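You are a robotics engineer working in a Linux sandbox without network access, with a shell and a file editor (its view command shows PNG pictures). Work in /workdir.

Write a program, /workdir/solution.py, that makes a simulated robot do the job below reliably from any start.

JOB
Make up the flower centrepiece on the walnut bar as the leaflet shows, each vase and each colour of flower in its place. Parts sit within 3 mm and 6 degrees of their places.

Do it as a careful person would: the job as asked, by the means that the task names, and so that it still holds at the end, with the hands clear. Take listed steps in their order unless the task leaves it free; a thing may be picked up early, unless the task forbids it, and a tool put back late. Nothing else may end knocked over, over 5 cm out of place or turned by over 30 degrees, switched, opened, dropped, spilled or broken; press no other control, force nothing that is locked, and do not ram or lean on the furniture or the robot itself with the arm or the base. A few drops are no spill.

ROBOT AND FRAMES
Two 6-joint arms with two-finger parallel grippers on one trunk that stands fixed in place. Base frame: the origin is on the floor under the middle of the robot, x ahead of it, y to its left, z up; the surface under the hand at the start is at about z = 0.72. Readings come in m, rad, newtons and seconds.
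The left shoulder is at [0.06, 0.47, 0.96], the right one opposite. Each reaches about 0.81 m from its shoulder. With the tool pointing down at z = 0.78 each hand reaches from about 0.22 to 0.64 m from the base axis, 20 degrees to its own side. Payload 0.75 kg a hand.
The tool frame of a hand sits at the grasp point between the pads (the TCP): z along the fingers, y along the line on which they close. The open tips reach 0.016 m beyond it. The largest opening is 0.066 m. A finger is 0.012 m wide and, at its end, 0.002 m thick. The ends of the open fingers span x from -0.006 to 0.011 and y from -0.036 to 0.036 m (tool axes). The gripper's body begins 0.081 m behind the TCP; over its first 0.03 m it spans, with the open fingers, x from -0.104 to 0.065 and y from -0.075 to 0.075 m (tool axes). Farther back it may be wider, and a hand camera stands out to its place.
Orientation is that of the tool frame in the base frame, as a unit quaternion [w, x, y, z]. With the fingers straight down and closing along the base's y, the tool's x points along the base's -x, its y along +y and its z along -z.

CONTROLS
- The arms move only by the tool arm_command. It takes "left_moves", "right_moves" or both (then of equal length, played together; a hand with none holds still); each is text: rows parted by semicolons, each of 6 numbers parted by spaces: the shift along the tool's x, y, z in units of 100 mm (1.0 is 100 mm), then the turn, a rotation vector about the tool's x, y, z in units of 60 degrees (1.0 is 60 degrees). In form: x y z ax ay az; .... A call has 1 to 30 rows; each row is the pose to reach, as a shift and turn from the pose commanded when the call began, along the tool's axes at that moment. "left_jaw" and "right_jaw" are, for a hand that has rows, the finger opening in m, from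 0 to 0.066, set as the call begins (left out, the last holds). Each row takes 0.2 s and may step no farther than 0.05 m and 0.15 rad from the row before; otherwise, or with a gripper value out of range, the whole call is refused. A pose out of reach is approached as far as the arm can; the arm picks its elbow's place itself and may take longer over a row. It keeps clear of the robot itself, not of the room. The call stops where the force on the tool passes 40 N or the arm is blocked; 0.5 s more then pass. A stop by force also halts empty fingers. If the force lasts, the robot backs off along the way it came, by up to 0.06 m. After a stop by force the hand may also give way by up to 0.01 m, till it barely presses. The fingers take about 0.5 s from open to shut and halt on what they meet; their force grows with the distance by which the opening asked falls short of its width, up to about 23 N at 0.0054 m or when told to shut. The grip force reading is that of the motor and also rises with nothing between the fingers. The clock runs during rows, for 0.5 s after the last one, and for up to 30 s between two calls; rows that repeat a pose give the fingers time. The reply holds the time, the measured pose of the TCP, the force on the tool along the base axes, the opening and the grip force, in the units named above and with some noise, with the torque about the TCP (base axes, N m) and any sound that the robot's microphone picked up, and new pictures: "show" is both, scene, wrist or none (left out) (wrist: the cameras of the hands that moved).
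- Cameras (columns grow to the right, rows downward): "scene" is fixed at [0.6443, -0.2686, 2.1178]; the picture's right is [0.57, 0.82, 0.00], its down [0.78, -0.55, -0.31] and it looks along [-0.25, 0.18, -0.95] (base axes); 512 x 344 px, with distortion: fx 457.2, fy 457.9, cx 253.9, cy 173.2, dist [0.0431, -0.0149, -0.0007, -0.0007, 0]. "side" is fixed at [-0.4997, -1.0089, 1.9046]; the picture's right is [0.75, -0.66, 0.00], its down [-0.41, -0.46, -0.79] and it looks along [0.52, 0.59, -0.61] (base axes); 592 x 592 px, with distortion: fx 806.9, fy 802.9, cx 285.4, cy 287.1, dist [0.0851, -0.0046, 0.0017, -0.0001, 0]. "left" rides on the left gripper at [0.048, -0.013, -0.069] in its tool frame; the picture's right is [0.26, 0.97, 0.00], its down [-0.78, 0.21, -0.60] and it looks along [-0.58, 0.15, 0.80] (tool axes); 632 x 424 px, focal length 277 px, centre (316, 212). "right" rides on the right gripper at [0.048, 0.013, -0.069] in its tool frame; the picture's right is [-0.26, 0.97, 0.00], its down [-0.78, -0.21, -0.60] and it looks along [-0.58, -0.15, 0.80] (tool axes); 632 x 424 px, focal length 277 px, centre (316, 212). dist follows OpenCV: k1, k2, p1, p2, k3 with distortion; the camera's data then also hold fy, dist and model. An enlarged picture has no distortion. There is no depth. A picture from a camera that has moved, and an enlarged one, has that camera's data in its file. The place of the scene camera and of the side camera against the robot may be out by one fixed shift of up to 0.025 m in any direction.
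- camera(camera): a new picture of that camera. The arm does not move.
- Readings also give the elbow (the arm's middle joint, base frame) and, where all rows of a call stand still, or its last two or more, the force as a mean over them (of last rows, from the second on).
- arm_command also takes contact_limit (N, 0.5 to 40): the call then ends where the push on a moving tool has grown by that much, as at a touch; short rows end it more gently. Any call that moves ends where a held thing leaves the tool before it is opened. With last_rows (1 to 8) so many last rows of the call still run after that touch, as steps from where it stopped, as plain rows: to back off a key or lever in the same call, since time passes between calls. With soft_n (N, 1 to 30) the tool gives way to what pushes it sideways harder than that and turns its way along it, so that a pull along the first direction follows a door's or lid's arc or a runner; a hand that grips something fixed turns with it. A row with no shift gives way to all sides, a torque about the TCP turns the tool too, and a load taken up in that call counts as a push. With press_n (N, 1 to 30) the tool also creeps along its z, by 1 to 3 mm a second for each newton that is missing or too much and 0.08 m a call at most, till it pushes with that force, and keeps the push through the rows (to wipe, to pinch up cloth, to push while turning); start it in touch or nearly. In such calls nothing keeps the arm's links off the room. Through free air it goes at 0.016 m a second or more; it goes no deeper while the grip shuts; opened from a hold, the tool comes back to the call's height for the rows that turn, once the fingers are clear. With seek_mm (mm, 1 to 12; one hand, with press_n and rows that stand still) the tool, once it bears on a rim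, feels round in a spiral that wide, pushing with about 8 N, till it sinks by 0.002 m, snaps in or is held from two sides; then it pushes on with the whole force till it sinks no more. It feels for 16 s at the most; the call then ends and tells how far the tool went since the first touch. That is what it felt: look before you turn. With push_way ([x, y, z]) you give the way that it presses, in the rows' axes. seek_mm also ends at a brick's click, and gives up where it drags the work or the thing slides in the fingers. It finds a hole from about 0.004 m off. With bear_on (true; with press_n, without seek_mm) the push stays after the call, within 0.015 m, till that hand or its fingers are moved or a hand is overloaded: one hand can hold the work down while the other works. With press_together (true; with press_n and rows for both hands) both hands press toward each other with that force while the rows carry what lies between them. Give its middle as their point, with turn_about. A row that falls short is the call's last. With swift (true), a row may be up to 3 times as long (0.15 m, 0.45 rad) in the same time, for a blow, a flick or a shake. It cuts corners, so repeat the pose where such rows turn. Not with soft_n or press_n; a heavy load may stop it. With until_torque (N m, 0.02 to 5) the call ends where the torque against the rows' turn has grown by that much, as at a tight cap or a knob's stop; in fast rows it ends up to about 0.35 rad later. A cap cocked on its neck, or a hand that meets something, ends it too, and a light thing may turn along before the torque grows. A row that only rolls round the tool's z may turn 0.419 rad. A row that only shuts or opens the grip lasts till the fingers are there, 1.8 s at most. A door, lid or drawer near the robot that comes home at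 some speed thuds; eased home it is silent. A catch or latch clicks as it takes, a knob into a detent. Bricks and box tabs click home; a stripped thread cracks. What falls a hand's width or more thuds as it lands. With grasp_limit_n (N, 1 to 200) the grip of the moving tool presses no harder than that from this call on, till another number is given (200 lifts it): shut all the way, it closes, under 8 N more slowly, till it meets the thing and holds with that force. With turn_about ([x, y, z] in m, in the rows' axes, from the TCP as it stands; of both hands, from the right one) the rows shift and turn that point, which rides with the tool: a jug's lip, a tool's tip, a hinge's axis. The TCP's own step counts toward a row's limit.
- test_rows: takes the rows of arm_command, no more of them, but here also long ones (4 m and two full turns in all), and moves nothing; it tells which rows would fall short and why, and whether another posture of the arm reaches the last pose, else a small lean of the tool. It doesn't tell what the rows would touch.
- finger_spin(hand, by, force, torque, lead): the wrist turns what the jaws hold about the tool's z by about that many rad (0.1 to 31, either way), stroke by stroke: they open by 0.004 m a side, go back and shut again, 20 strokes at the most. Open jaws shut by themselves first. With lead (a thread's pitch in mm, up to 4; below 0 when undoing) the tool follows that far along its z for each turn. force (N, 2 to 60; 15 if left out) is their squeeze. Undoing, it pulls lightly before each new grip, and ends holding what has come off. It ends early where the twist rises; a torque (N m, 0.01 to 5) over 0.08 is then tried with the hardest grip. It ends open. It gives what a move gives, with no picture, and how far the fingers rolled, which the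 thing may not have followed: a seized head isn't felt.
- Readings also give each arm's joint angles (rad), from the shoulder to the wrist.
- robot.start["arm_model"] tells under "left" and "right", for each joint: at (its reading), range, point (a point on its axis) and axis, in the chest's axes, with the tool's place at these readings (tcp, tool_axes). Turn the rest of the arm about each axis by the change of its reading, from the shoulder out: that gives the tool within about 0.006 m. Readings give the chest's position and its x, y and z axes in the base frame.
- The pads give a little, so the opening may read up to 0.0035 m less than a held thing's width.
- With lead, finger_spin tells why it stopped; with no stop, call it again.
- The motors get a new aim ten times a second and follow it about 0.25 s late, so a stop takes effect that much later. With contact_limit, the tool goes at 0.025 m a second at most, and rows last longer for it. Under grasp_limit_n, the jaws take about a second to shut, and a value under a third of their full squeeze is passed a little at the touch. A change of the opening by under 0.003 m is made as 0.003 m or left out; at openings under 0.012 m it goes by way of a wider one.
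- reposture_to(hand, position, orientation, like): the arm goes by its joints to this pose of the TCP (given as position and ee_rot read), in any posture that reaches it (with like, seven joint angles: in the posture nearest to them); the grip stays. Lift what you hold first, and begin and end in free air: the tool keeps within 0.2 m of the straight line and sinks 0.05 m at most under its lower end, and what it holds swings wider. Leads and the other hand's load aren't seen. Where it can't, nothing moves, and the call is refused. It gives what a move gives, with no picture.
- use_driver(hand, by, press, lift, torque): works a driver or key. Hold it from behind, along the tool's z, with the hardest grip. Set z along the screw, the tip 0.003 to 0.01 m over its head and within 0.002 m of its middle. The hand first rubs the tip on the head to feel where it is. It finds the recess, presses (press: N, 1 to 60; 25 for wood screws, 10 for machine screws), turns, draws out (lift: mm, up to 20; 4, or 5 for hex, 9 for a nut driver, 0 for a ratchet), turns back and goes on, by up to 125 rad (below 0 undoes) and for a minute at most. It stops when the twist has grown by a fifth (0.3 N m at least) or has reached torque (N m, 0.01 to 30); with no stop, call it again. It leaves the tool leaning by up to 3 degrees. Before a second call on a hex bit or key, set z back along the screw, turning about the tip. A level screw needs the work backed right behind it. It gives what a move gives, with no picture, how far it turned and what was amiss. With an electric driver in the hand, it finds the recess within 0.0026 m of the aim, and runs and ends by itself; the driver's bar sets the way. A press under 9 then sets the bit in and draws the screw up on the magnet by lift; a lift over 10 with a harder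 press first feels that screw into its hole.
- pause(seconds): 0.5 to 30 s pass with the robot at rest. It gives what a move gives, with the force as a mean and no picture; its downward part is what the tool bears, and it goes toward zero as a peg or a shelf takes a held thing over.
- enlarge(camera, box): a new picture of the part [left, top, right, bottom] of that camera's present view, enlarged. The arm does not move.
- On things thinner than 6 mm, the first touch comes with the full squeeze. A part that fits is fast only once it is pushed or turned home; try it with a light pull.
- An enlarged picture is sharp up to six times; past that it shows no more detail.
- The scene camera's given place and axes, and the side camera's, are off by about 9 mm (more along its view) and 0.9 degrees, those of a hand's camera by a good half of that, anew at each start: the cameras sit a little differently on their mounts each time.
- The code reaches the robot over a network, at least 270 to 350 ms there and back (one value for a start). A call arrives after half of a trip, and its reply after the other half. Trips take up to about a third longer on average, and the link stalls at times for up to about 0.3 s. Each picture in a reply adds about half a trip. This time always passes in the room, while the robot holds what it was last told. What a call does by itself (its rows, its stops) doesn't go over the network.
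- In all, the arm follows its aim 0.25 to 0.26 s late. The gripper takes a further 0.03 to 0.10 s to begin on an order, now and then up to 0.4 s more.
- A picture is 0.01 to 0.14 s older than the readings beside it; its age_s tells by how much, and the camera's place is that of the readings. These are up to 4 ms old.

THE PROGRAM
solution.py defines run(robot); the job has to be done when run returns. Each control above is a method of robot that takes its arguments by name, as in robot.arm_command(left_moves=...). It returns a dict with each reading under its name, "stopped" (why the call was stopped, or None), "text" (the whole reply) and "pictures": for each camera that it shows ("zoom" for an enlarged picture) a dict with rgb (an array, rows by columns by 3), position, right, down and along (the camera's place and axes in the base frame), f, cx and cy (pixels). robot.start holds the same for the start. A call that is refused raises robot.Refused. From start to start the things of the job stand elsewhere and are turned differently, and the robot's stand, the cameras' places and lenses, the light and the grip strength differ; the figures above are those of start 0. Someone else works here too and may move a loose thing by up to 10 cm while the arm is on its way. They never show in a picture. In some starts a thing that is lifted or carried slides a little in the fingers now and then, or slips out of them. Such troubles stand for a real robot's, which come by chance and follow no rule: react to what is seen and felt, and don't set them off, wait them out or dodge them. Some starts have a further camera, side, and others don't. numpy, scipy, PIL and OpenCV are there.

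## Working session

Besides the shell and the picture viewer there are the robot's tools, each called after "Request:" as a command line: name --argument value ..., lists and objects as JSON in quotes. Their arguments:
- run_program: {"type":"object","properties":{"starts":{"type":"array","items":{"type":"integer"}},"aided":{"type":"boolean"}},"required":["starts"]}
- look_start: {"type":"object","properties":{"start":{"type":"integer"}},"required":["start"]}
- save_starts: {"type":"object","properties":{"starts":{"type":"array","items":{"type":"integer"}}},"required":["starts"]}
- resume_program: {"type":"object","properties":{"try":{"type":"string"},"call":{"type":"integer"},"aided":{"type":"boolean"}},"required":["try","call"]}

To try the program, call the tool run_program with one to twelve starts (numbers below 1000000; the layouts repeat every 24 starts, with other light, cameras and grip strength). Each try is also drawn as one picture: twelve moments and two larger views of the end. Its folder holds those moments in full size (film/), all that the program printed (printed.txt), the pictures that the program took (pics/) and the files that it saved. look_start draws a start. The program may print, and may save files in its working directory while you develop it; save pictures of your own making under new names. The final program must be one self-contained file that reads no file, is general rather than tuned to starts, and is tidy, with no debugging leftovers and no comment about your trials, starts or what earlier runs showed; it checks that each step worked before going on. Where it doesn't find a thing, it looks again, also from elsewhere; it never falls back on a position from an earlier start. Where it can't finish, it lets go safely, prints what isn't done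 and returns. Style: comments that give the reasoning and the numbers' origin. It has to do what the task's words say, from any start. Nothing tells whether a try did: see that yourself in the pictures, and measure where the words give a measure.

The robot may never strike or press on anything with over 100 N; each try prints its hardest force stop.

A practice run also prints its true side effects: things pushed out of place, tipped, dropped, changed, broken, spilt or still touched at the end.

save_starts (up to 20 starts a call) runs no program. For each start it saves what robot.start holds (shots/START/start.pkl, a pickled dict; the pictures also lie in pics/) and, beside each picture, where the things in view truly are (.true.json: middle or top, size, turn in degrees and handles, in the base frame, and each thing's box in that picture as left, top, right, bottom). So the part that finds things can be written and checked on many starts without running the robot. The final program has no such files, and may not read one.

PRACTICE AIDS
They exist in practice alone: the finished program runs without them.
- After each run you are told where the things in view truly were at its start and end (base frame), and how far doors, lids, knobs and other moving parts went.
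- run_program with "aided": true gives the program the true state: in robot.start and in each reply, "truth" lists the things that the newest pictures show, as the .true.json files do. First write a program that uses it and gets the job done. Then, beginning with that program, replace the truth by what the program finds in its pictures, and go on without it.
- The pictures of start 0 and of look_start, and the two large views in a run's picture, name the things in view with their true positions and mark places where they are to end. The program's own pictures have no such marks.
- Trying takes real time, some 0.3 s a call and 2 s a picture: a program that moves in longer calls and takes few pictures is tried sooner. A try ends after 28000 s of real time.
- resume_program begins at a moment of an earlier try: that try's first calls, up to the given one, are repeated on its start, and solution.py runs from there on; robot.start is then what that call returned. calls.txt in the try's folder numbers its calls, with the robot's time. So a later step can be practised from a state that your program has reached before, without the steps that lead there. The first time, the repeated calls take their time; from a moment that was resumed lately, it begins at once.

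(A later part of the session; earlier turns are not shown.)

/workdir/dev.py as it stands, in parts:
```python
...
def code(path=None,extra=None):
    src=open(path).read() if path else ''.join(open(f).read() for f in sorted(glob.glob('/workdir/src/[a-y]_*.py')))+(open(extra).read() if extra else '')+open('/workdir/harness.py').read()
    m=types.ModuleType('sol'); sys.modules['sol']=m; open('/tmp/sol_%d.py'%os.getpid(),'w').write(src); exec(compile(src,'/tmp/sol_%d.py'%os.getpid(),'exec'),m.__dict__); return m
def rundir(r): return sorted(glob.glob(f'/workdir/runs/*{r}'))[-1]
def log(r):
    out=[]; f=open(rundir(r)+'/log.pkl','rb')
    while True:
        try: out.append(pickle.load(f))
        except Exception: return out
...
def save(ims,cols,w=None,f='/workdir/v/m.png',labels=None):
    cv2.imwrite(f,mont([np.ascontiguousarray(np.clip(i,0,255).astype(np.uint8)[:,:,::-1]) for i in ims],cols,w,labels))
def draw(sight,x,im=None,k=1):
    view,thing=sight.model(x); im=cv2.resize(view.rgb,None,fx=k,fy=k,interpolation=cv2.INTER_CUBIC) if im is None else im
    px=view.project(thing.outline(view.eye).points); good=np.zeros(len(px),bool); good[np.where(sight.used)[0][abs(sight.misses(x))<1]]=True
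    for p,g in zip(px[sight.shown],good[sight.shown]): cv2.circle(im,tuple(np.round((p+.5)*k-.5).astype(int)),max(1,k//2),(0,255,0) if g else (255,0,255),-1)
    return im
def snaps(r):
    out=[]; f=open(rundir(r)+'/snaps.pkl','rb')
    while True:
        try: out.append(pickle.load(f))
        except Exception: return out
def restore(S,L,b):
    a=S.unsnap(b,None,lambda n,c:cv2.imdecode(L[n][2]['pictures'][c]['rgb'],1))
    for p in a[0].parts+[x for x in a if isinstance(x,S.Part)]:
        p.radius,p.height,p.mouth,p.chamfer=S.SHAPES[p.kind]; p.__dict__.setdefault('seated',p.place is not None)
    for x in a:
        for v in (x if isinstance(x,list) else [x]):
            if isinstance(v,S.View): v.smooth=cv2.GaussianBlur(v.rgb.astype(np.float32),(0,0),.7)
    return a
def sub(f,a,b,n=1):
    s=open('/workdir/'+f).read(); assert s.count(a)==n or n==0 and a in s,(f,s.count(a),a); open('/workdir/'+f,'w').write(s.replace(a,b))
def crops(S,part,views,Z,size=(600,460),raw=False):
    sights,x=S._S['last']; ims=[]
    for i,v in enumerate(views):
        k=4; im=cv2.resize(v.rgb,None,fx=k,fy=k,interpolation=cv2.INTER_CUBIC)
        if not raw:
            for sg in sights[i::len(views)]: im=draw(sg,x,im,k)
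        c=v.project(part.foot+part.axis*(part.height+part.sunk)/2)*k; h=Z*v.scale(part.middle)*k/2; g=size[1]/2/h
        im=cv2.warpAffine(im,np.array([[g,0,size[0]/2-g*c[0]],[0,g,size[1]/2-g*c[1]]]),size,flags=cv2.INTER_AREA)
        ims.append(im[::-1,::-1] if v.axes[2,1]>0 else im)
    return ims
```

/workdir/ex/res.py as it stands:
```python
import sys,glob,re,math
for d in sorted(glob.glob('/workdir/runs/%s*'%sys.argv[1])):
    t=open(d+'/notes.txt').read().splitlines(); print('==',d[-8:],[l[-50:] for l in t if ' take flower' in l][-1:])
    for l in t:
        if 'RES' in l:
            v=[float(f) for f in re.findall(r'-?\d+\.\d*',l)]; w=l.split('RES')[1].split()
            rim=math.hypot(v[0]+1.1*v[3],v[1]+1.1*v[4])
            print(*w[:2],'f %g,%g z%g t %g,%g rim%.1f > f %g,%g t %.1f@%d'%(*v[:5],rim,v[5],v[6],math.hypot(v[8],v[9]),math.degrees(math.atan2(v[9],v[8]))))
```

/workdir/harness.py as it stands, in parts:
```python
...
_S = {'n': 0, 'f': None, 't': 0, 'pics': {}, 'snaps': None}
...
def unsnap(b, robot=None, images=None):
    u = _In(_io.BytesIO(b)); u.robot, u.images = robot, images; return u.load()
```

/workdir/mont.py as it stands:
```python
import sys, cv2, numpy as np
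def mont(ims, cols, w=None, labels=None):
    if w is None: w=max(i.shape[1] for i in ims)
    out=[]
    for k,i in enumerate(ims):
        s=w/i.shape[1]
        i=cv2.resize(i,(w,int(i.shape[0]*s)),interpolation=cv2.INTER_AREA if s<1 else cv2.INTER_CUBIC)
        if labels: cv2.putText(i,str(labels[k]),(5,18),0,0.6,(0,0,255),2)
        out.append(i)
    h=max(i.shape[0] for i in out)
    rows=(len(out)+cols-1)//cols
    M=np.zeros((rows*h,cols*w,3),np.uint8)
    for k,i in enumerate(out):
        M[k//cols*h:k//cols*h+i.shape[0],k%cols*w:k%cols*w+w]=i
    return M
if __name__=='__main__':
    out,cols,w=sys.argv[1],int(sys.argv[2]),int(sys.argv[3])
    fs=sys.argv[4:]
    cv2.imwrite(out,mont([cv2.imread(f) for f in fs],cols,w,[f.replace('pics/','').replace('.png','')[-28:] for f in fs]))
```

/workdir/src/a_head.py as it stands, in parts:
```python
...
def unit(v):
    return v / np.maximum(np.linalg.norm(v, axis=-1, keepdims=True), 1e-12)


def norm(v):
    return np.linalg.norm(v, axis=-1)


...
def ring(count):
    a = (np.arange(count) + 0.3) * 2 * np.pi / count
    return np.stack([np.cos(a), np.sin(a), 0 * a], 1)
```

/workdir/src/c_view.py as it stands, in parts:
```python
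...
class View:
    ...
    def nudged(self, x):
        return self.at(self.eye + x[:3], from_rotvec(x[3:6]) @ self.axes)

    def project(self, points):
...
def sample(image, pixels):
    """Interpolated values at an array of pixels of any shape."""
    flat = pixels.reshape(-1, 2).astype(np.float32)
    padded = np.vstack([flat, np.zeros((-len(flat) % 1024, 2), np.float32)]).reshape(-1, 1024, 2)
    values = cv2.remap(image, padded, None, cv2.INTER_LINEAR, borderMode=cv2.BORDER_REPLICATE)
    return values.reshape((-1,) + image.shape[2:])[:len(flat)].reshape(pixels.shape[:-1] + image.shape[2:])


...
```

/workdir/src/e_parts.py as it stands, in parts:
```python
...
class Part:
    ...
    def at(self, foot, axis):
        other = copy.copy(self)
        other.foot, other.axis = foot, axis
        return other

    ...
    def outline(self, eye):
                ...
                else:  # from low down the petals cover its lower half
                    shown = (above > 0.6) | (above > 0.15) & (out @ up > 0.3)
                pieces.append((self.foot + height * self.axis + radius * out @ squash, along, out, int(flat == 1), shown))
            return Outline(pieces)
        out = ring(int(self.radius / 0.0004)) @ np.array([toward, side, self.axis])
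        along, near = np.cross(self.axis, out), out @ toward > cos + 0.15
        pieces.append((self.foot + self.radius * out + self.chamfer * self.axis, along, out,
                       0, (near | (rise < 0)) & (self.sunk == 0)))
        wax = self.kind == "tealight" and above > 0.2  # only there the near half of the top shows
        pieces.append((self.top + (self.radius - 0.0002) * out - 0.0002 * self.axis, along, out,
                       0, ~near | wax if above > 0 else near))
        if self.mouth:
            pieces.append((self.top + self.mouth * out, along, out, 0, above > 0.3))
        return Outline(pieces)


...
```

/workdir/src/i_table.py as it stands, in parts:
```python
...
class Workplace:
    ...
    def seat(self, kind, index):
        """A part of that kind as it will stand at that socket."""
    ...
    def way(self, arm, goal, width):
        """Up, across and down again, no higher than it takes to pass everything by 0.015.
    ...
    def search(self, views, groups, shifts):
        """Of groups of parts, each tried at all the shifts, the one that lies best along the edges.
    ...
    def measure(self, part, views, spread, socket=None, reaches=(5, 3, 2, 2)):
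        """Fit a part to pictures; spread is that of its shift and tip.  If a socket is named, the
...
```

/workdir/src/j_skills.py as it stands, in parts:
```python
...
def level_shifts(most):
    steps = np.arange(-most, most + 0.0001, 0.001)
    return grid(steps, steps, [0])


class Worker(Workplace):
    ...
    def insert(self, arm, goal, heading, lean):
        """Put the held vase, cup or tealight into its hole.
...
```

Request:
run_program --starts '[3,20,16]'

```text
start 3: the program ran to its end; ended at 916 s after 614 calls; force stops 0; side effects: centre red3 is still touched; picture: runs/024_start3/film.png
truly, at the start (base frame, m): walnut bar middle [0.492, -0.057, 0.735], turned -87.0 degrees; short bud vase middle [0.498, 0.377, 0.757], turned -110.0 degrees; chrysanthemum middle [0.384, -0.323, 0.795], turned -91.0 degrees; tall bud vase middle [0.616, 0.325, 0.772], turned -107.0 degrees; chrysanthemum middle [0.44, -0.382, 0.795], turned -91.0 degrees; short bud vase middle [0.417, 0.343, 0.757], turned -100.0 degrees; chrysanthemum middle [0.327, -0.323, 0.795], turned -91.0 degrees; tall bud vase middle [0.467, 0.263, 0.772], turned -74.0 degrees; chrysanthemum middle [0.326, -0.381, 0.795], turned -91.0 degrees; short bud vase middle [0.547, 0.313, 0.757], turned -89.0 degrees; chrysanthemum middle [0.497, -0.383, 0.795], turned -91.0 degrees; tall bud vase middle [0.525, 0.219, 0.772], turned -83.0 degrees; chrysanthemum middle [0.498, -0.325, 0.795], turned -91.0 degrees; short bud vase middle [0.398, 0.236, 0.757], turned -83.0 degrees; chrysanthemum middle [0.383, -0.381, 0.795], turned -91.0 degrees; candle cup middle [0.383, 0.07, 0.737], turned -83.0 degrees
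truly, at the end (base frame, m): walnut bar middle [0.492, -0.057, 0.735], turned -87.0 degrees; short bud vase middle [0.498, 0.377, 0.757], turned -110.0 degrees; chrysanthemum middle [0.384, -0.323, 0.795], turned -91.0 degrees; tall bud vase middle [0.616, 0.325, 0.772], turned -107.0 degrees; chrysanthemum middle [0.44, -0.382, 0.795], turned -91.0 degrees; short bud vase middle [0.417, 0.343, 0.757], turned -100.0 degrees; chrysanthemum middle [0.327, -0.323, 0.795], turned -91.0 degrees; tall bud vase middle [0.515, 0.048, 0.784], turned -48.0 degrees; chrysanthemum middle [0.326, -0.381, 0.795], turned -91.0 degrees; short bud vase middle [0.547, 0.313, 0.757], turned -89.0 degrees; chrysanthemum middle [0.497, -0.383, 0.795], turned -91.0 degrees; tall bud vase middle [0.525, 0.219, 0.772], turned -83.0 degrees; chrysanthemum middle [0.515, 0.047, 0.848], turned 36.0 degrees; short bud vase middle [0.398, 0.236, 0.757], turned -83.0 degrees; chrysanthemum middle [0.383, -0.381, 0.795], turned -91.0 degrees; candle cup middle [0.383, 0.07, 0.737], turned -83.0 degrees

start 20: the program ran to its end; ended at 842 s after 539 calls; force stops 0; side effects: centre red3 is still touched; picture: runs/024_start20/film.png
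truly, at the start (base frame, m): walnut bar middle [0.438, -0.023, 0.735], turned -93.0 degrees; short bud vase middle [0.371, 0.274, 0.757], turned -67.0 degrees; chrysanthemum middle [0.352, -0.319, 0.795], turned -94.0 degrees; tall bud vase middle [0.597, 0.356, 0.772], turned -63.0 degrees; chrysanthemum middle [0.405, -0.381, 0.795], turned -94.0 degrees; short bud vase middle [0.469, 0.408, 0.757], turned -73.0 degrees; chrysanthemum middle [0.295, -0.316, 0.795], turned -94.0 degrees; tall bud vase middle [0.568, 0.307, 0.772], turned -78.0 degrees; chrysanthemum middle [0.292, -0.374, 0.795], turned -94.0 degrees; short bud vase middle [0.512, 0.287, 0.757], turned -97.0 degrees; chrysanthemum middle [0.462, -0.385, 0.795], turned -94.0 degrees; tall bud vase middle [0.539, 0.205, 0.772], turned -110.0 degrees; chrysanthemum middle [0.466, -0.327, 0.795], turned -94.0 degrees; short bud vase middle [0.464, 0.216, 0.757], turned -115.0 degrees; chrysanthemum middle [0.349, -0.377, 0.795], turned -94.0 degrees; candle cup middle [0.316, -0.001, 0.737], turned -98.0 degrees
truly, at the end (base frame, m): walnut bar middle [0.438, -0.023, 0.735], turned -93.0 degrees; short bud vase middle [0.371, 0.274, 0.757], turned -67.0 degrees; chrysanthemum middle [0.352, -0.32, 0.795], turned -94.0 degrees; tall bud vase middle [0.597, 0.356, 0.772], turned -63.0 degrees; chrysanthemum middle [0.405, -0.381, 0.795], turned -94.0 degrees; short bud vase middle [0.469, 0.408, 0.757], turned -73.0 degrees; chrysanthemum middle [0.295, -0.316, 0.795], turned -94.0 degrees; tall bud vase middle [0.568, 0.307, 0.772], turned -78.0 degrees; chrysanthemum middle [0.292, -0.374, 0.795], turned -94.0 degrees; short bud vase middle [0.512, 0.287, 0.757], turned -97.0 degrees; chrysanthemum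 middle [0.462, -0.385, 0.795], turned -94.0 degrees; tall bud vase middle [0.471, 0.079, 0.784], turned -120.0 degrees; chrysanthemum middle [0.471, 0.08, 0.855], turned 13.0 degrees; short bud vase middle [0.464, 0.216, 0.757], turned -115.0 degrees; chrysanthemum middle [0.348, -0.378, 0.795], turned -94.0 degrees; candle cup middle [0.316, -0.001, 0.737], turned -98.0 degrees

start 16: the program ran to its end; ended at 911 s after 602 calls; force stops 0; side effects: centre red3 is still touched; picture: runs/024_start16/film.png
truly, at the start (base frame, m): walnut bar middle [0.481, -0.015, 0.735], turned -79.0 degrees; short bud vase middle [0.43, 0.34, 0.757], turned -77.0 degrees; chrysanthemum middle [0.377, -0.338, 0.795], turned -84.0 degrees; tall bud vase middle [0.603, 0.309, 0.772], turned -57.0 degrees; chrysanthemum middle [0.44, -0.39, 0.795], turned -84.0 degrees; short bud vase middle [0.361, 0.336, 0.757], turned -107.0 degrees; chrysanthemum middle [0.321, -0.344, 0.795], turned -84.0 degrees; tall bud vase middle [0.465, 0.266, 0.772], turned -76.0 degrees; chrysanthemum middle [0.327, -0.402, 0.795], turned -84.0 degrees; short bud vase middle [0.49, 0.328, 0.757], turned -70.0 degrees; chrysanthemum middle [0.497, -0.384, 0.795], turned -84.0 degrees; tall bud vase middle [0.418, 0.267, 0.772], turned -92.0 degrees; chrysanthemum middle [0.491, -0.326, 0.795], turned -84.0 degrees; short bud vase middle [0.393, 0.211, 0.757], turned -99.0 degrees; chrysanthemum middle [0.383, -0.396, 0.795], turned -84.0 degrees; candle cup middle [0.301, 0.051, 0.737], turned -75.0 degrees
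truly, at the end (base frame, m): walnut bar middle [0.481, -0.015, 0.735], turned -79.0 degrees; short bud vase middle [0.43, 0.34, 0.757], turned -77.0 degrees; chrysanthemum middle [0.377, -0.338, 0.795], turned -84.0 degrees; tall bud vase middle [0.603, 0.309, 0.772], turned -57.0 degrees; chrysanthemum middle [0.44, -0.39, 0.795], turned -84.0 degrees; short bud vase middle [0.361, 0.336, 0.757], turned -107.0 degrees; chrysanthemum middle [0.321, -0.344, 0.795], turned -84.0 degrees; tall bud vase middle [0.487, 0.092, 0.784], turned -111.0 degrees; chrysanthemum middle [0.327, -0.402, 0.795], turned -84.0 degrees; short bud vase middle [0.49, 0.328, 0.757], turned -70.0 degrees; chrysanthemum middle [0.497, -0.384, 0.795], turned -84.0 degrees; tall bud vase middle [0.418, 0.267, 0.772], turned -92.0 degrees; chrysanthemum middle [0.491, 0.092, 0.851], turned 30.0 degrees; short bud vase middle [0.393, 0.211, 0.757], turned -99.0 degrees; chrysanthemum middle [0.383, -0.396, 0.795], turned -84.0 degrees; candle cup middle [0.301, 0.051, 0.737], turned -75.0 degrees
```

```bash
cd /workdir && python3 ex/res.py 024
```

```text
== _start16 ["] take flower ('right', 0.126, 50) -68.0000 1.0241"]
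1 1 f 1,-0.5 z2.5 t 1.3,0.1 rim2.5 > f 0.2,4.5 t 8.4@-80
0 3 f 1.7,-0.5 z0.6 t 0.9,-0.4 rim2.8 > f -0.3,-0.9 t 4.4@5
1 3 f 2.1,0.7 z1.4 t 1.3,0.1 rim3.6 > f 1.9,0.7 t 2.5@64
0 0 f 2.7,-0.2 z3.3 t 1.3,0.8 rim4.2 > f -3.9,-1.9 t 8.4@21
0 3 f 2.2,-0.1 z0.4 t 0.6,0.9 rim3.0 > f 1.3,-0.3 t 3.9@73
1 0 f 0.9,-0.5 z0.5 t 2.5,0.4 rim3.7 > f -4.1,-1.2 t 8.3@9
1 0 f 2.2,-0.8 z1.9 t 1.2,-0 rim3.6 > f 1.6,-1.2 t 4.2@68
0 2 f 1.4,0.1 z2.1 t 1.6,0.5 rim3.2 > f 1.4,-0.4 t 3.0@21
0 2 f 0.5,0.6 z2.1 t 2,0.2 rim2.8 > f 0.1,0.4 t 4.2@2
0 1 f 1,-1.6 z2.8 t 1.2,0.5 rim2.5 > f 0.8,-1.9 t 3.5@18
1 3 f 2,-0.4 z0.6 t 1.4,-0 rim3.6 > f 1.5,-0.3 t 3.9@-87
0 2 f 2.7,0.5 z0.7 t 1,-0.2 rim3.8 > f 2.8,1.1 t 6.9@-135
1 1 f 1.9,-0.1 z1.7 t 1.3,-0.6 rim3.4 > f 2.2,0.4 t 2.7@-56
0 1 f 2.7,-0.7 z1.6 t 1.3,0.4 rim4.1 > f 0.7,-0.7 t 3.5@8
1 3 f 3.1,-0.6 z1.3 t 1.1,0.4 rim4.3 > f 1.3,-0.6 t 4.1@71
1 1 f 1,-0.8 z1.3 t 2,0.2 rim3.3 > f 0.9,-0.6 t 3.1@-9
1 1 f 2.5,-0.4 z1.9 t 1.4,-0.5 rim4.2 > f 1.3,-0.5 t 2.8@-27
0 2 f 1.8,-0.3 z1.6 t 0.4,-0.2 rim2.3 > f 1.1,0.3 t 4.4@-95
== _start20 ["] take flower ('right', 0.088, 74) -68.0000 0.7237"]
1 2 f 1.8,-0.4 z1.6 t 0.8,0.6 rim2.7 > f -2.1,1 t 7.7@-12
0 3 f 0.7,0.7 z0.6 t 2,0.2 rim3.0 > f 2.4,0.7 t 1.8@26
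0 2 f 1.8,-0.1 z1.3 t 1.7,-0.3 rim3.7 > f 2.4,4.3 t 8.5@-107
0 3 f 1.7,-0.7 z1 t 1.8,0.1 rim3.7 > f 2.7,-3.3 t 8.4@124
0 0 f 2.3,1 z0.3 t 0.9,0.2 rim3.5 > f 1,0.2 t 3.1@38
1 2 f 1.9,0.5 z1.3 t 0.7,-0.4 rim2.7 > f 2.5,3.7 t 8.0@-99
1 1 f 2.5,-0.1 z2 t 1.7,-0.6 rim4.4 > f -4,1.8 t 8.4@-19
0 3 f 1.2,0.5 z2.3 t 1.4,-0.3 rim2.7 > f 2.6,0.3 t 1.9@-3
1 3 f 1.8,-0.2 z1 t 1.9,0.2 rim3.9 > f 0.9,5.8 t 9.7@-88
1 3 f 0.9,-0.4 z2.5 t 1,0.3 rim2.0 > f 2.1,-2.1 t 6.5@106
1 2 f 2.2,-0.4 z2.5 t 0.8,0 rim3.1 > f 2.6,3.6 t 8.0@-108
0 0 f 2.2,-0.1 z1.3 t 1,-0.2 rim3.3 > f 1.4,-0.9 t 3.0@13
0 1 f 3,0 z1.8 t 0.7,-0.1 rim3.8 > f 1.3,0.9 t 2.9@-20
1 3 f 1.1,-0.6 z1.8 t 1.8,-0.1 rim3.2 > f -3.6,3.4 t 8.5@-15
1 1 f 3.4,-0.4 z1.1 t 0.3,-0.3 rim3.8 > f 1.6,-0.1 t 2.7@-33
0 1 f 3.1,-0 z3.6 t 1.5,0.4 rim4.8 > f -4.1,2 t 8.3@-4
1 0 f 1.6,0.3 z2.4 t 2,0 rim3.8 > f 0.3,-1.6 t 4.0@22
0 3 f 2,0 z2.2 t 1.7,0.1 rim3.9 > f 3.4,0.2 t 1.1@37
== 4_start3 ["] take flower ('right', 0.126, 50) -72.0000 1.0248"]
0 0 f 1.7,-1.3 z1.4 t 1.5,0.4 rim3.5 > f 1.6,-0.8 t 2.6@17
1 1 f 2.9,0.2 z0.1 t 0.9,0 rim3.9 > f 2.6,0.4 t 1.6@0
0 1 f 1.8,-0 z2 t 2.6,0.1 rim4.7 > f -0.3,0.2 t 4.7@2
0 1 f 1.7,0.2 z2.6 t 2.5,-0.1 rim4.5 > f -4.3,0.8 t 8.4@-2
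0 1 f 1.2,-0.4 z1.6 t 1.5,0.5 rim2.9 > f 1.5,-0.7 t 2.8@27
0 2 f 2.2,-0.2 z1.7 t 2.2,0.7 rim4.7 > f 0.3,-0.4 t 4.0@14
0 0 f 2.4,0.2 z1.4 t 1.7,0.2 rim4.3 > f 1.3,0.3 t 2.8@6
1 1 f 1.7,0.4 z1.7 t 0.4,-0.7 rim2.2 > f 1.4,-0.2 t 3.7@-86
1 1 f 0.7,0.7 z2 t 2.3,-0.4 rim3.2 > f 0.7,0.4 t 3.4@-15
0 2 f 0.8,0.7 z1.3 t 1.9,0.6 rim3.2 > f 0.6,1 t 3.5@14
0 3 f 3.6,0.6 z1.3 t 0.2,0 rim3.9 > f 2.1,-4.1 t 8.7@110
0 0 f 2,-0.5 z2.3 t 1.1,-0.1 rim3.3 > f 2.9,-0.5 t 1.4@-8
1 0 f 2.2,0.8 z0.9 t 1.4,-0 rim3.8 > f 2.7,-0.1 t 1.5@-3
0 3 f 3.2,0.6 z2.5 t 0.1,-0.1 rim3.3 > f 3.6,-2 t 7.8@128
1 3 f 1.2,-0.6 z0.2 t 1.9,0.3 rim3.3 > f -1.2,0.2 t 5.1@-43
1 3 f 2.5,1.5 z1.4 t 1.1,-1.3 rim3.7 > f -3.5,2.2 t 8.4@-42
0 2 f 2.7,-0 z0.5 t 0.9,-0.2 rim3.7 > f 2.3,-0.1 t 1.9@-6
1 2 f 2.4,-0.8 z2.3 t 0.8,0.1 rim3.4 > f 2.1,-0.4 t 2.3@7
```

```bash
cd /workdir
grep -h -B4 REPLAN runs/020*/notes.txt | grep -E "measure|REPLAN" | cut -c1-150 | sed 's/  */ /g'; echo; grep -h -B3 "not where" runs/020*/notes.txt | grep -v "way\|plan" | cut -c1-150| sed 's/  */ /g'
```

```text
[161 358s] measure short [[79, 106], [21, 72], [127, 136], [159, 161]] [ -0.9 -0.2 0.3 43. -23.4 -0.3 -0.3 -0.5]
[161 358s] measure short [[66, 106], [26, 72], [130, 136], [158, 161]] [ -0.4 -0.1 1. -41.7 -41.1 0.1 -0. 0.8]
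[161 358s] measure short [[90, 108], [46, 63], [128, 136], [157, 161]] [ 0.2 0.3 0.7 28.1 -19.9 0.1 0. 0.4]
[161 358s] REPLAN
[212 460s] measure short [[77, 87], [42, 69], [95, 98], [38, 42]] [-2. 2.6 2. -0.4 8.7 -0.3 0.2 0.2]
[212 460s] measure short [[76, 90], [56, 69], [97, 100], [39, 43]] [-1.3 1.3 2.4 -6.3 48.4 -0.1 0.1 0.1]
[212 460s] REPLAN
[117 275s] measure short [[38, 60], [16, 81], [62, 62], [203, 220]] [ -1.2 2.5 1.7 -2. -21.8 -0.6 0.1 0.5]
[117 275s] measure short [[37, 57], [33, 82], [62, 62], [203, 221]] [-0.7 0.8 1.7 17.6 18.7 0.7 -0.7 -0.9]
[117 275s] measure short [[52, 58], [58, 70], [64, 64], [204, 220]] [ 1.2 0.9 -0.3 21.1 -31.6 0.3 -0.4 -0.4]
[117 275s] REPLAN
[392 885s] measure flower [[46, 58], [116, 116], [62, 62], [0, 0], [0, 0], [58, 63]] [ -0.6 -0.9 0.1 -18.6 68.7 0.4 -0.6 -0.5]
[392 885s] REPLAN
[89 196s] measure tall [[49, 60], [36, 91], [171, 171], [126, 141]] [ -1.5 1.3 0.4 29.7 -21.3 0. 0.3 -0.4]
[89 196s] measure tall [[45, 57], [78, 91], [171, 171], [126, 141]] [ 0.3 -0.1 0.4 -4.4 0.3 -0. -0.4 -0. ]
[89 196s] REPLAN
[193 402s] measure short [[46, 71], [54, 66], [139, 142], [161, 175]] [-1.3 -0.7 1.2 98.8 34.2 0. -0. -0.9]
[193 402s] measure short [[46, 73], [56, 67], [138, 142], [161, 175]] [ 0.1 0.6 0.9 43.9 -22.1 -0. -0. -0.1]
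[193 402s] REPLAN

[588 1203s] watch left 0.3635 0.1700 [ 8.4619 56. ]
[590 1217s] measure cup [[79, 144]] [ 0.1 -2.2 -0.9 -0.1 0.2]
[590 1217s] SETBACK the cup is not where it was
--
[596 1224s] watch left 0.3713 0.1700 [ 4.4619 56. ]
[598 1238s] measure cup [[78, 144]] [ 0.2 -1.7 -0. -0.2 0.4]
[598 1238s] SETBACK the cup is not where it was
--
[650 1358s] take tealight ('left', 0.0158, 40) -132.0000 0.9327
[652 1363s] measure tealight [[12, 78]] [-0.1 -2.7 -0.1 -0.2 -0.1]
[652 1363s] SETBACK the tealight is not where it was
--
[664 1477s] take cup ('right', 0.028, 30) 52.0000 0.8471
[666 1481s] measure cup [[75, 144]] [ 0.9 0.5 -0.4 -0.2 -0.2]
[666 1481s] SETBACK the cup is not where it was
```

```bash
cd /workdir && cat ex/ms.py; awk '/take tealight/{f=1} /take cup/{f=0} f' runs/020_start12/notes.txt | grep -v "way \|watch" | cut -c1-140 | sed 's/  */ /g' | head -48
```

```text
"""ms.py run call.. : overlays of measure() at these calls, redone with the present code (RAW=1: no overlay)"""
import sys; sys.path.insert(0,'/workdir')
import dev,numpy as np,os,cv2
r=sys.argv[1]; C=list(map(int,sys.argv[2:])); S=dev.code(); L=dev.log(r); ims=[]; labels=[]
for n,tag,b in dev.snaps(r):
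    if tag=='measure' and n in C:
        job,part,views,*a=dev.restore(S,L,b)
        try: job.measure(part,views,*a)
        except S.Setback as e: print(e)
        sights,x=S._S['last']; Z=float(os.environ.get('Z',0))
        for i,v in enumerate(views):
            k=4 if Z else 2; im=cv2.resize(v.rgb,None,fx=k,fy=k,interpolation=cv2.INTER_CUBIC)
            if not os.environ.get('RAW'):
                for sg in sights[i::len(views)]: im=dev.draw(sg,x,im,k)
            if Z:
                c=v.project(part.foot+part.axis*part.height/2)*k; h=Z*v.scale(part.foot)*k/2
                im=cv2.warpAffine(im,np.array([[1,0,1.3*h-c[0]],[0,1,h-c[1]]])*300/h,(780,600),flags=cv2.INTER_AREA)
            ims.append(im[::-1,::-1] if v.axes[2,1]>0 else im); labels.append(n)
dev.save(ims,int(os.environ.get('C',2)),int(os.environ.get('W',780)),labels=labels)
[509 1032s] take tealight ('left', 0.0158, 40) 68.0000 0.8362
[511 1037s] measure tealight [[74, 78]] [-0.7 -1.2 0. 0.1 -0. ]
[511 1037s] locate [0.3 0.8 0. ] 0.9487
[515 1044s] shut [ 0.1 -0. 0.3] 0.0365
[516 1045s] === plan tealight None 7 held 0.6907 direct 0.6502 relay 0
[522 1063s] measure tealight [[59, 63], [35, 39], [89, 97], [60, 61], [29, 61], [45, 74]] [-1.7 1.4 1. -4.7 -0.7 -0.1 -0.5 2.3]
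[522 1063s] insert tealight 7 left 0.0700 [-0.9 0.76 1.41 0.77 0.67 -1.29]
[526 1068s] measure tealight [[56, 60], [31, 35], [74, 79], [62, 62], [26, 54], [39, 56]] [ 0.3 -0.1 -0.4 -2.9 -0.9 -0.2 0.1 0.3]
[527 1070s] home [-1.8 -0.7 5.6] [3.8 0.6]
[528 1074s] slid [ 1.6 0.8 -5.3] [4.4 0.4]
[531 1077s] measure tealight [[34, 37], [12, 13], [40, 48], [57, 62], [24, 50], [9, 20]] [ 1.3 -0.3 0.2 10.6 -15.6 0.4 -0.4 0. ]
[531 1077s] seen [ 2.1 1.6 -5. ] [5.4 0.2]
[536 1084s] measure tealight [[58, 61], [34, 37], [71, 82], [54, 60], [31, 53], [18, 57]] [ -0. 0.3 -0.2 -11.1 12.7 0.4 -0.1 1.4]
[537 1085s] home [-2.7 -0.7 4.2] [3.9 0.3]
[538 1089s] slid [ 2.4 0.2 -4.2] [4. 0.5]
[541 1092s] measure tealight [[34, 38], [14, 16], [38, 47], [60, 62], [21, 52], [10, 17]] [ 0.2 -0.2 -0. 10.6 -12. -0.3 0. -0.6]
[541 1092s] seen [ 3. 0.5 -4.2] [4.9 0.5]
[546 1099s] measure tealight [[52, 61], [35, 37], [71, 80], [55, 60], [22, 50], [15, 57]] [-0.1 0.1 0.1 -6. 1.1 0.4 -0. 0.4]
[549 1103s] home [-2.3 -0.1 4.8] [3.3 0.3]
[550 1107s] slid [ 2.3 0.9 -4.7] [3.5 0.3]
[553 1109s] measure tealight [[33, 38], [14, 16], [42, 52], [61, 64], [25, 52], [7, 18]] [ 0. -0.2 -0.2 7.2 -1.3 -0.4 -0.2 -0.3]
[553 1109s] seen [ 2.6 1.2 -4.9] [3.8 0.6]
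[558 1116s] measure tealight [[58, 62], [31, 37], [72, 86], [55, 61], [30, 54], [15, 58]] [-0.1 0.1 -0. -9.3 10.1 0.5 0. 0.8]
[560 1119s] home [-3.3 0. 4. ] [4.2 0.9]
[561 1123s] slid [ 0.9 1.4 -5.5] [4.5 1. ]
[564 1125s] measure tealight [[34, 37], [14, 14], [39, 48], [58, 62], [30, 50], [14, 25]] [ -0. -0.2 0.3 12. -13.6 -0.6 0.3 -1.3]
[564 1125s] seen [ 1.5 1.4 -5.2] [5.6 1. ]
[564 1125s] inserted tealight 7 3
[569 1134s] measure tealight [[47, 51], [44, 51], [111, 129], [82, 83], [31, 54], [33, 47]] [-0.1 0.7 0.1 2.8 21.4 0.1 0.3 -0.7]
[569 1134s] END tealight 7 [-0.2 -0.3 0.1] [-0.6 -0.5] 0.8922
[580 1147s] survey True 20 {'red': 2, 'white': 1, 'short': 2, 'tall': 2, 'yellow': 1, 'tealight': 2, 'cup': 2}
[580 1147s] === plan cup None 8 free 0.8103 direct 0.8103 relay 0
[583 1165s] measure cup [[124, 144]] [ 0.7 -2. 0.7 -0.3 -0.8]
[583 1165s] locate [-0.3 -1. 0.7] 0.8611
[624 1255s] take tealight ('right', 0.0158, 30) 28.0000 0.9435
[626 1260s] measure tealight [[73, 77]] [-0.9 -0.4 0.4 -0.6 -0.2]
[626 1260s] locate [ 0.1 -0.4 0.4] 0.9481
[630 1267s] shut [-0.8 0.2 0.9] 0.0365
[631 1268s] === plan tealight None 8 held 0.7535 direct 0.7015 relay 0
[637 1285s] measure tealight [[58, 61], [39, 46], [76, 83], [138, 151], [39, 58], [42, 87]] [ 1.2 -0.1 0.3 -13.1 -6.1 -0.2 0.2 -1.2
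[637 1285s] insert tealight 8 right 0.0700 [ 0.87 0.79 1.28 -0.3 0.67 0.58]
[641 1290s] measure tealight [[58, 60], [45, 46], [92, 98], [116, 130], [15, 22], [17, 55]] [ 0.2 0.1 -0.3 3.3 -0.3 0.3 -0.1 -0.4]
[642 1291s] home [-1.7 0. 6.4] [ 4.6 -0.8]
[643 1295s] slid [ 1.8 -0.5 -4.1] [ 5.5 -0.8]
[646 1298s] measure tealight [[38, 38], [21, 21], [86, 90], [112, 127], [20, 51], [11, 42]] [ 0.4 0.1 0.2 -4.6 -0.6 0.1 0.1 0.7]
[646 1298s] seen [ 2.1 -0.6 -3.9] [ 5.3 -0.6]
[646 1298s] inserted tealight 8 0
[651 1305s] measure tealight [[46, 51], [48, 51], [156, 169], [212, 228], [40, 54], [28, 45]] [-1.6 0.8 0.1 1.5 -4.7 -0.2 0.1 0.2]
```

```bash
cd /workdir && Z=0.08 C=3 W=520 python3 ex/ms.py 020_start20 590 652 && cp v/m.png v/m1.png && Z=0.08 C=3 W=520 python3 ex/ms.py 020_start3 666 && python3 -c "
import cv2,numpy as np
a=cv2.imread('v/m1.png');b=cv2.imread('v/m.png');a[:,1040:]=b[:,:520];cv2.imwrite('v/m.png',a)"; grep -B8 "tealight is not where" runs/020_start20/notes.txt | cut -c1-150
```

```text
[0 0s] measure cup [[79, 144]] [ 0.1 -2.2 -0.9 -0.1  0.2]
[0 0s] measure tealight [[12, 78]] [-0.1 -2.7 -0.1 -0.2 -0.1]
[0 0s] measure cup [[75, 144]] [ 0.9  0.5 -0.4 -0.2 -0.2]
[647 1343s] === plan tealight None 7 free 0.6838 direct 0.6838 relay 0
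[647 1343s] way left 0.7800 0.0232
[647 1343s] watch left 0.5858 0.1700 [ 1.9377 56.    ]
[650 1358s] measure tealight [[73, 77]] [ 0.8  0.4 -0.   0.2  0.3]
[650 1358s] locate [-0.2  0.4 -0. ] 0.9481
[650 1358s] take tealight ('left', 0.0158, 40) -132.0000 0.9327
[650 1358s] way left 0.7800 0.0188
[652 1363s] measure tealight [[12, 78]] [-0.1 -2.7 -0.1 -0.2 -0.1]
[652 1363s] SETBACK the tealight is not where it was
```

View /workdir/v/m.png

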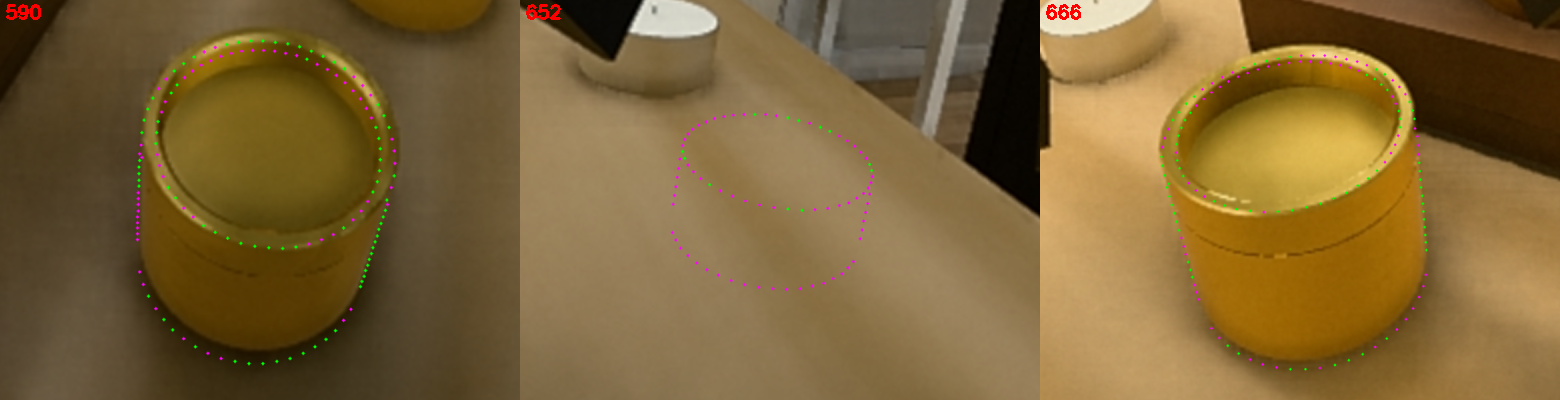

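```bash
cd /workdir && cat > ex/ms2.py <<'E'
"""ms2.py run:call .. : crops of the LAST measure() at these calls, redone"""
import sys; sys.path.insert(0,'/workdir')
import dev,numpy as np,os
S=dev.code(); ims=[]; labels=[]
for a in sys.argv[1:]:
    r,n=a.split(':'); L=dev.log(r)
    b=[b for k,tag,b in dev.snaps(r) if tag=='measure' and k==int(n)][int(os.environ.get('I',-1))]
    job,part,views,*rest=dev.restore(S,L,b)
    try: part=job.measure(part,views,*rest)[0]
    except S.Setback as e: print(e)
    c=dev.crops(S,part,views,float(os.environ.get('Z',.12)),raw=bool(os.environ.get('RAW'))); ims+=c; labels+=[n]*len(c)
dev.save(ims,int(os.environ.get('C',4)),int(os.environ.get('W',400)),labels=labels)
E
Z=0.14 python3 ex/ms2.py 020_start12:161 020_start12:212 020_start20:117 020_start7:193
```

```text
[0 0s] measure short [[90, 108], [46, 63], [128, 136], [157, 161]] [  0.2   0.3   0.7  28.1 -19.9   0.1   0.    0.4]
[0 0s] measure short [[76, 90], [56, 69], [97, 100], [39, 43]] [-1.3  1.3  2.4 -6.3 48.4 -0.1  0.1  0.1]
[0 0s] measure short [[52, 58], [58, 70], [64, 64], [204, 220]] [  1.2   0.9  -0.3  21.1 -31.6   0.3  -0.4  -0.4]
[0 0s] measure short [[46, 73], [56, 67], [138, 142], [161, 175]] [  0.1   0.6   0.9  43.9 -22.1  -0.   -0.   -0.1]
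```

View /workdir/v/m.png

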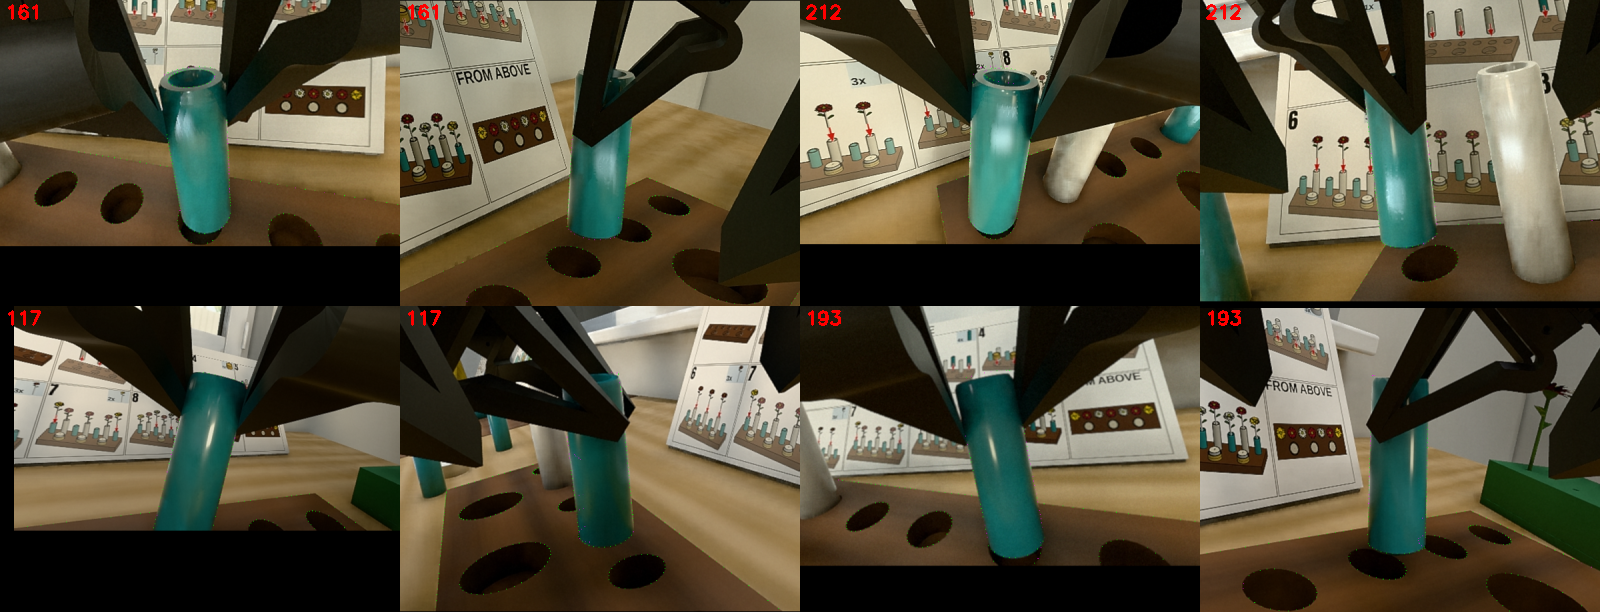

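```bash
cd /workdir && sed -i 's/def crops(S,part,views,Z,size=(600,460),raw=False):/def crops(S,part,views,Z,size=(600,460),raw=False):/; s/cv2.circle(im,tuple(np.round((p+.5)\*k-.5).astype(int)),max(1,k\/\/2)/cv2.circle(im,tuple(np.round((p+.5)*k-.5).astype(int)),max(1,k\/\/2+(k>3)*int(view.focal[0]>400))/' dev.py && Z=0.06 C=3 W=530 python3 ex/ms2.py 020_start7:672 020_start20:727 020_start12:495
```

```text
[0 0s] measure cup [[60, 104], [62, 103], [201, 210], [84, 87]] [-0.2 -0.7 -0.3 28.7  1.  -0.2  0.2 -1.3]
[0 0s] measure cup [[69, 104], [61, 102], [218, 218], [189, 211]] [  0.9  -0.3  -0.3 -11.2  -4.8  -0.4  -0.1  -0.1]
[0 0s] measure cup [[70, 104], [62, 102], [132, 138], [93, 95]] [ 1.   0.6 -1.1  0.2 34.9  0.1  0.1 -0.3]
```

View /workdir/v/m.png

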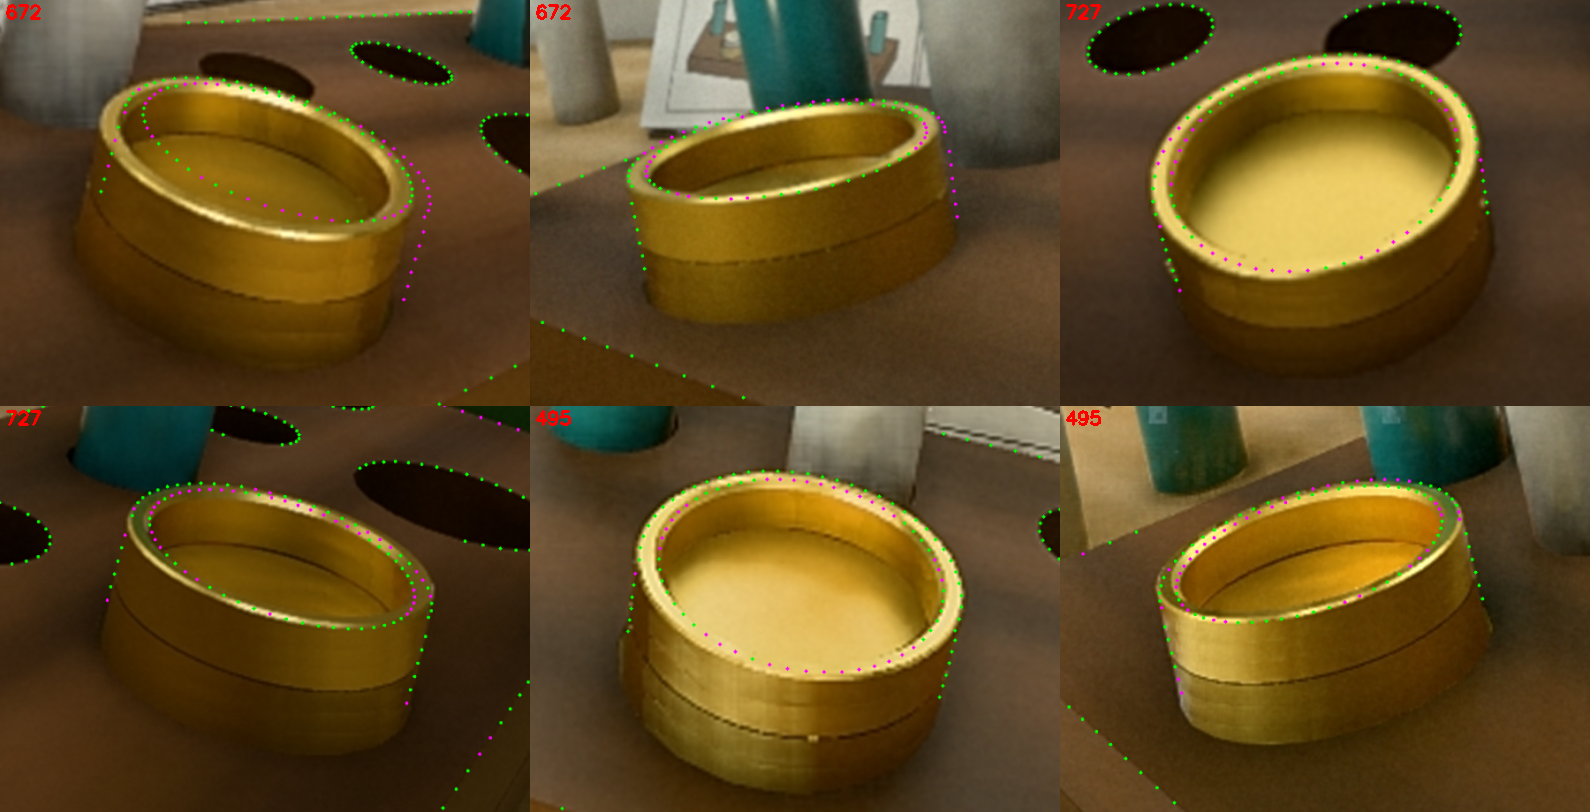

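```bash
cd /workdir && cat > ex/cupdim.py <<'E'
import sys; sys.path.insert(0,'/workdir')
import dev,numpy as np,glob
S=dev.code(); R={}
for r in ('020_start7','020_start20','020_start12','020_start3'):
    L=dev.log(r); ends=[int(l[1:].split()[0]) for l in open(dev.rundir(r)+'/notes.txt') if 'END cup' in l]
    for n,tag,b in dev.snaps(r):
        if tag=='measure' and n in ends:
            job,part,views,*a=dev.restore(S,L,b); g=job.seat('cup',part.place); part.foot,part.axis=g.foot,g.axis
            p,share=job.measure(part,views,[.0005,.0005,.0002,.001,.001],part.place,(3,2,2)); sights,x=S._S['last']
            for i,v in enumerate(views):
                v=v.nudged(x[8+6*i:14+6*i]); toward=S.unit((v.eye-p.foot)*[1,1,0]); out=S.ring(60); c=out@toward
                for name,rad,h,keep in (('outer far',.023,.0347,c<-.3),('outer near',.023,.0347,c>.4),('inner far',.0202,.0347,c<-.4),('inner near',.0202,.0347,c>.4),('seam out',.023,.0272,c>.5),('seam in',.0202,.0272,c<-.5),('in side',.0202,.0347,abs(c)<.25),('out side',.023,.0347,abs(c)<.25)):
                    pts=p.foot+rad*out[keep]+h*S.UP; d=out[keep] if 'side' in name else S.UP
                    s=np.arange(-3,3.01,.25)*1e-3
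                    pr=S.sample(v.smooth,v.project(pts[:,None]+s[:,None]*np.broadcast_to(d,pts.shape)[:,None]))
                    R.setdefault(name,[]).append(np.median(S.norm(np.diff(pr,axis=1)),0))
for k,v in R.items(): print('%-10s'%k,np.round(np.mean(v,0)).astype(int))
print(' '*10,np.round(np.arange(-2.875,3,.25),1))
E
python3 ex/cupdim.py 2>&1 | sed 's/  */ /g'
```

```text
[0 0s] measure cup [[70, 104], [44, 46], [201, 210], [84, 87]] [ 0.2 -0. 0.1 -0.2 0.2 -0.5 0.1 -1.3]
[0 0s] measure cup [[37, 46], [49, 102], [131, 139], [195, 200]] [ 0.1 0.3 -0. -0.2 0. 0.2 -0.1 -0.3]
[0 0s] measure cup [[63, 104], [42, 102], [158, 158], [95, 96]] [ 0. -0.1 -0.1 -0.1 -0.2 -0.1 0.4 -0. ]
[0 0s] measure cup [[74, 104], [41, 102], [218, 218], [187, 211]] [-0.1 0.1 0.1 -0.4 0. -0.2 -0.2 -0. ]
[0 0s] measure cup [[46, 104], [68, 102], [131, 138], [89, 96]] [-0.2 -0.1 -0.2 -0. 0.1 0.4 0.5 -1.2]
[0 0s] measure cup [[89, 104], [61, 102], [148, 166], [194, 208]] [ 0.2 0.4 0.3 -0.2 0.3 -0.4 -0.1 -0.9]
[0 0s] measure cup [[88, 104], [54, 102], [218, 223], [87, 101]] [ 0.3 -0.1 0. -0.3 -0.1 -0.3 0.3 0.3]
[0 0s] measure cup [[47, 104], [46, 102], [185, 207], [209, 218]] [ 0.2 0.2 -0.2 -0. 0.2 -0.1 -0.6 0.4]
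outer far [ 9 12 15 19 17 15 12 11 13 17 22 26 26 23 18 12 7 4 3 2 2 1 1 1]
outer near [ 1 1 1 1 1 2 3 5 10 18 23 27 28 25 23 19 17 11 7 5 4 3 3 2]
inner far [ 1 2 2 3 6 11 17 23 24 21 16 14 15 18 22 24 22 21 18 18 16 13 10 7]
inner near [ 5 7 10 13 17 21 20 19 16 16 17 15 11 7 5 3 2 2 2 2 2 2 2 2]
seam out [1 1 1 1 2 2 4 5 7 6 5 4 2 1 1 1 1 1 1 1 1 1 1 1]
seam in [3 3 3 3 3 5 7 7 7 6 6 5 3 3 2 2 1 1 1 1 2 2 2 2]
in side [ 3 3 3 3 3 4 7 11 14 15 13 12 13 17 17 12 7 4 3 7 14 24 29 28]
out side [12 14 18 16 11 7 3 4 8 16 25 30 27 18 9 3 2 1 1 1 1 1 1 1]
 [-2.9 -2.6 -2.4 -2.1 -1.9 -1.6 -1.4 -1.1 -0.9 -0.6 -0.4 -0.1 0.1 0.4 0.6 0.9 1.1 1.4 1.6 1.9 2.1 2.4 2.6 2.9]
```

```bash
cd /workdir && python3 - <<'E'
import dev
dev.sub('src/e_parts.py','''        wax = self.kind == "tealight" and above > 0.2  # only there the near half of the top shows
        pieces.append((self.top + (self.radius - 0.0002) * out - 0.0002 * self.axis, along, out,
                       0, ~near | wax if above > 0 else near))
        if self.mouth:
            pieces.append((self.top + self.mouth * out, along, out, 0, above > 0.3))
''','''        vase = self.kind in ("tall", "short")  # whose top does not stand out against its near side
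        pieces.append((self.top + (self.radius - 0.0002) * out - 0.0002 * self.axis, along, out,
                       0, ~near | (above > 0.2 and not vase) if above > 0 else near))
        if vase:
            pieces.append((self.top + self.mouth * out, along, out, 0, above > 0.3))
        elif self.kind == "cup":  # its rounded rim ends inside 0.9 mm down, and it has a seam 8.4 mm down
            pieces.append((self.top + self.mouth * out - 0.0009 * self.axis, along, out,
                           0, (out @ toward < -0.4) & (above > 0.15)))
            pieces.append((self.top + self.radius * out - 0.0084 * self.axis, along, out, 0, out @ toward > cos + 0.35))
''')
E
cat > ex/re.py <<'E'
"""re.py kind runs.. : redo every measure of that kind from its logged start; prints shares old/new and multi-start gain"""
import sys; sys.path.insert(0,'/workdir')
import dev,numpy as np,glob,re
S=dev.code(); S.note=lambda *a:None
for d in sorted(sum([glob.glob('/workdir/runs/%s*'%r) for r in sys.argv[2:]],[])):
    r=d.split('/')[-1]; L=dev.log(r); o=[]
    for n,tag,b in dev.snaps(r):
        if tag!='measure': continue
        if S.unsnap(b)[1].kind!=sys.argv[1]: continue
        job,part,views,spread,socket,reaches=dev.restore(S,L,b)
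        if len(views)>1: continue
        p=job.search(views,[[part]],S.level_shifts(0.006))[0]
        p,sh=job.measure(p,views,spread,socket,reaches)
        alt=max((job.measure(p.at(p.foot+s,p.axis),views,spread,socket,(2,2,2)) for s in .0016*S.ring(6)),key=lambda m:m[1])
        o.append('%d:%.2f'%(n,sh)+('>%.2f(%.1f)'%(alt[1],1000*S.norm(alt[0].foot-p.foot)) if alt[1]>sh+.03 else ''))
    print(r,*o)
E
mv ex/re.py ex/redo.py; python3 ex/redo.py cup 020
```

```text
020_start12 461:0.86>0.92(0.1) 463:0.91 583:0.88 585:0.81>0.86(0.4)
020_start20 590:0.81 598:0.79 606:0.80 608:0.96 698:0.80 700:0.93
020_start3 582:0.81 584:0.79 664:0.90 666:0.91>0.95(0.3) 673:0.91 675:0.95
020_start7 636:0.89>0.93(0.2) 638:0.88 766:0.80 768:0.82
```

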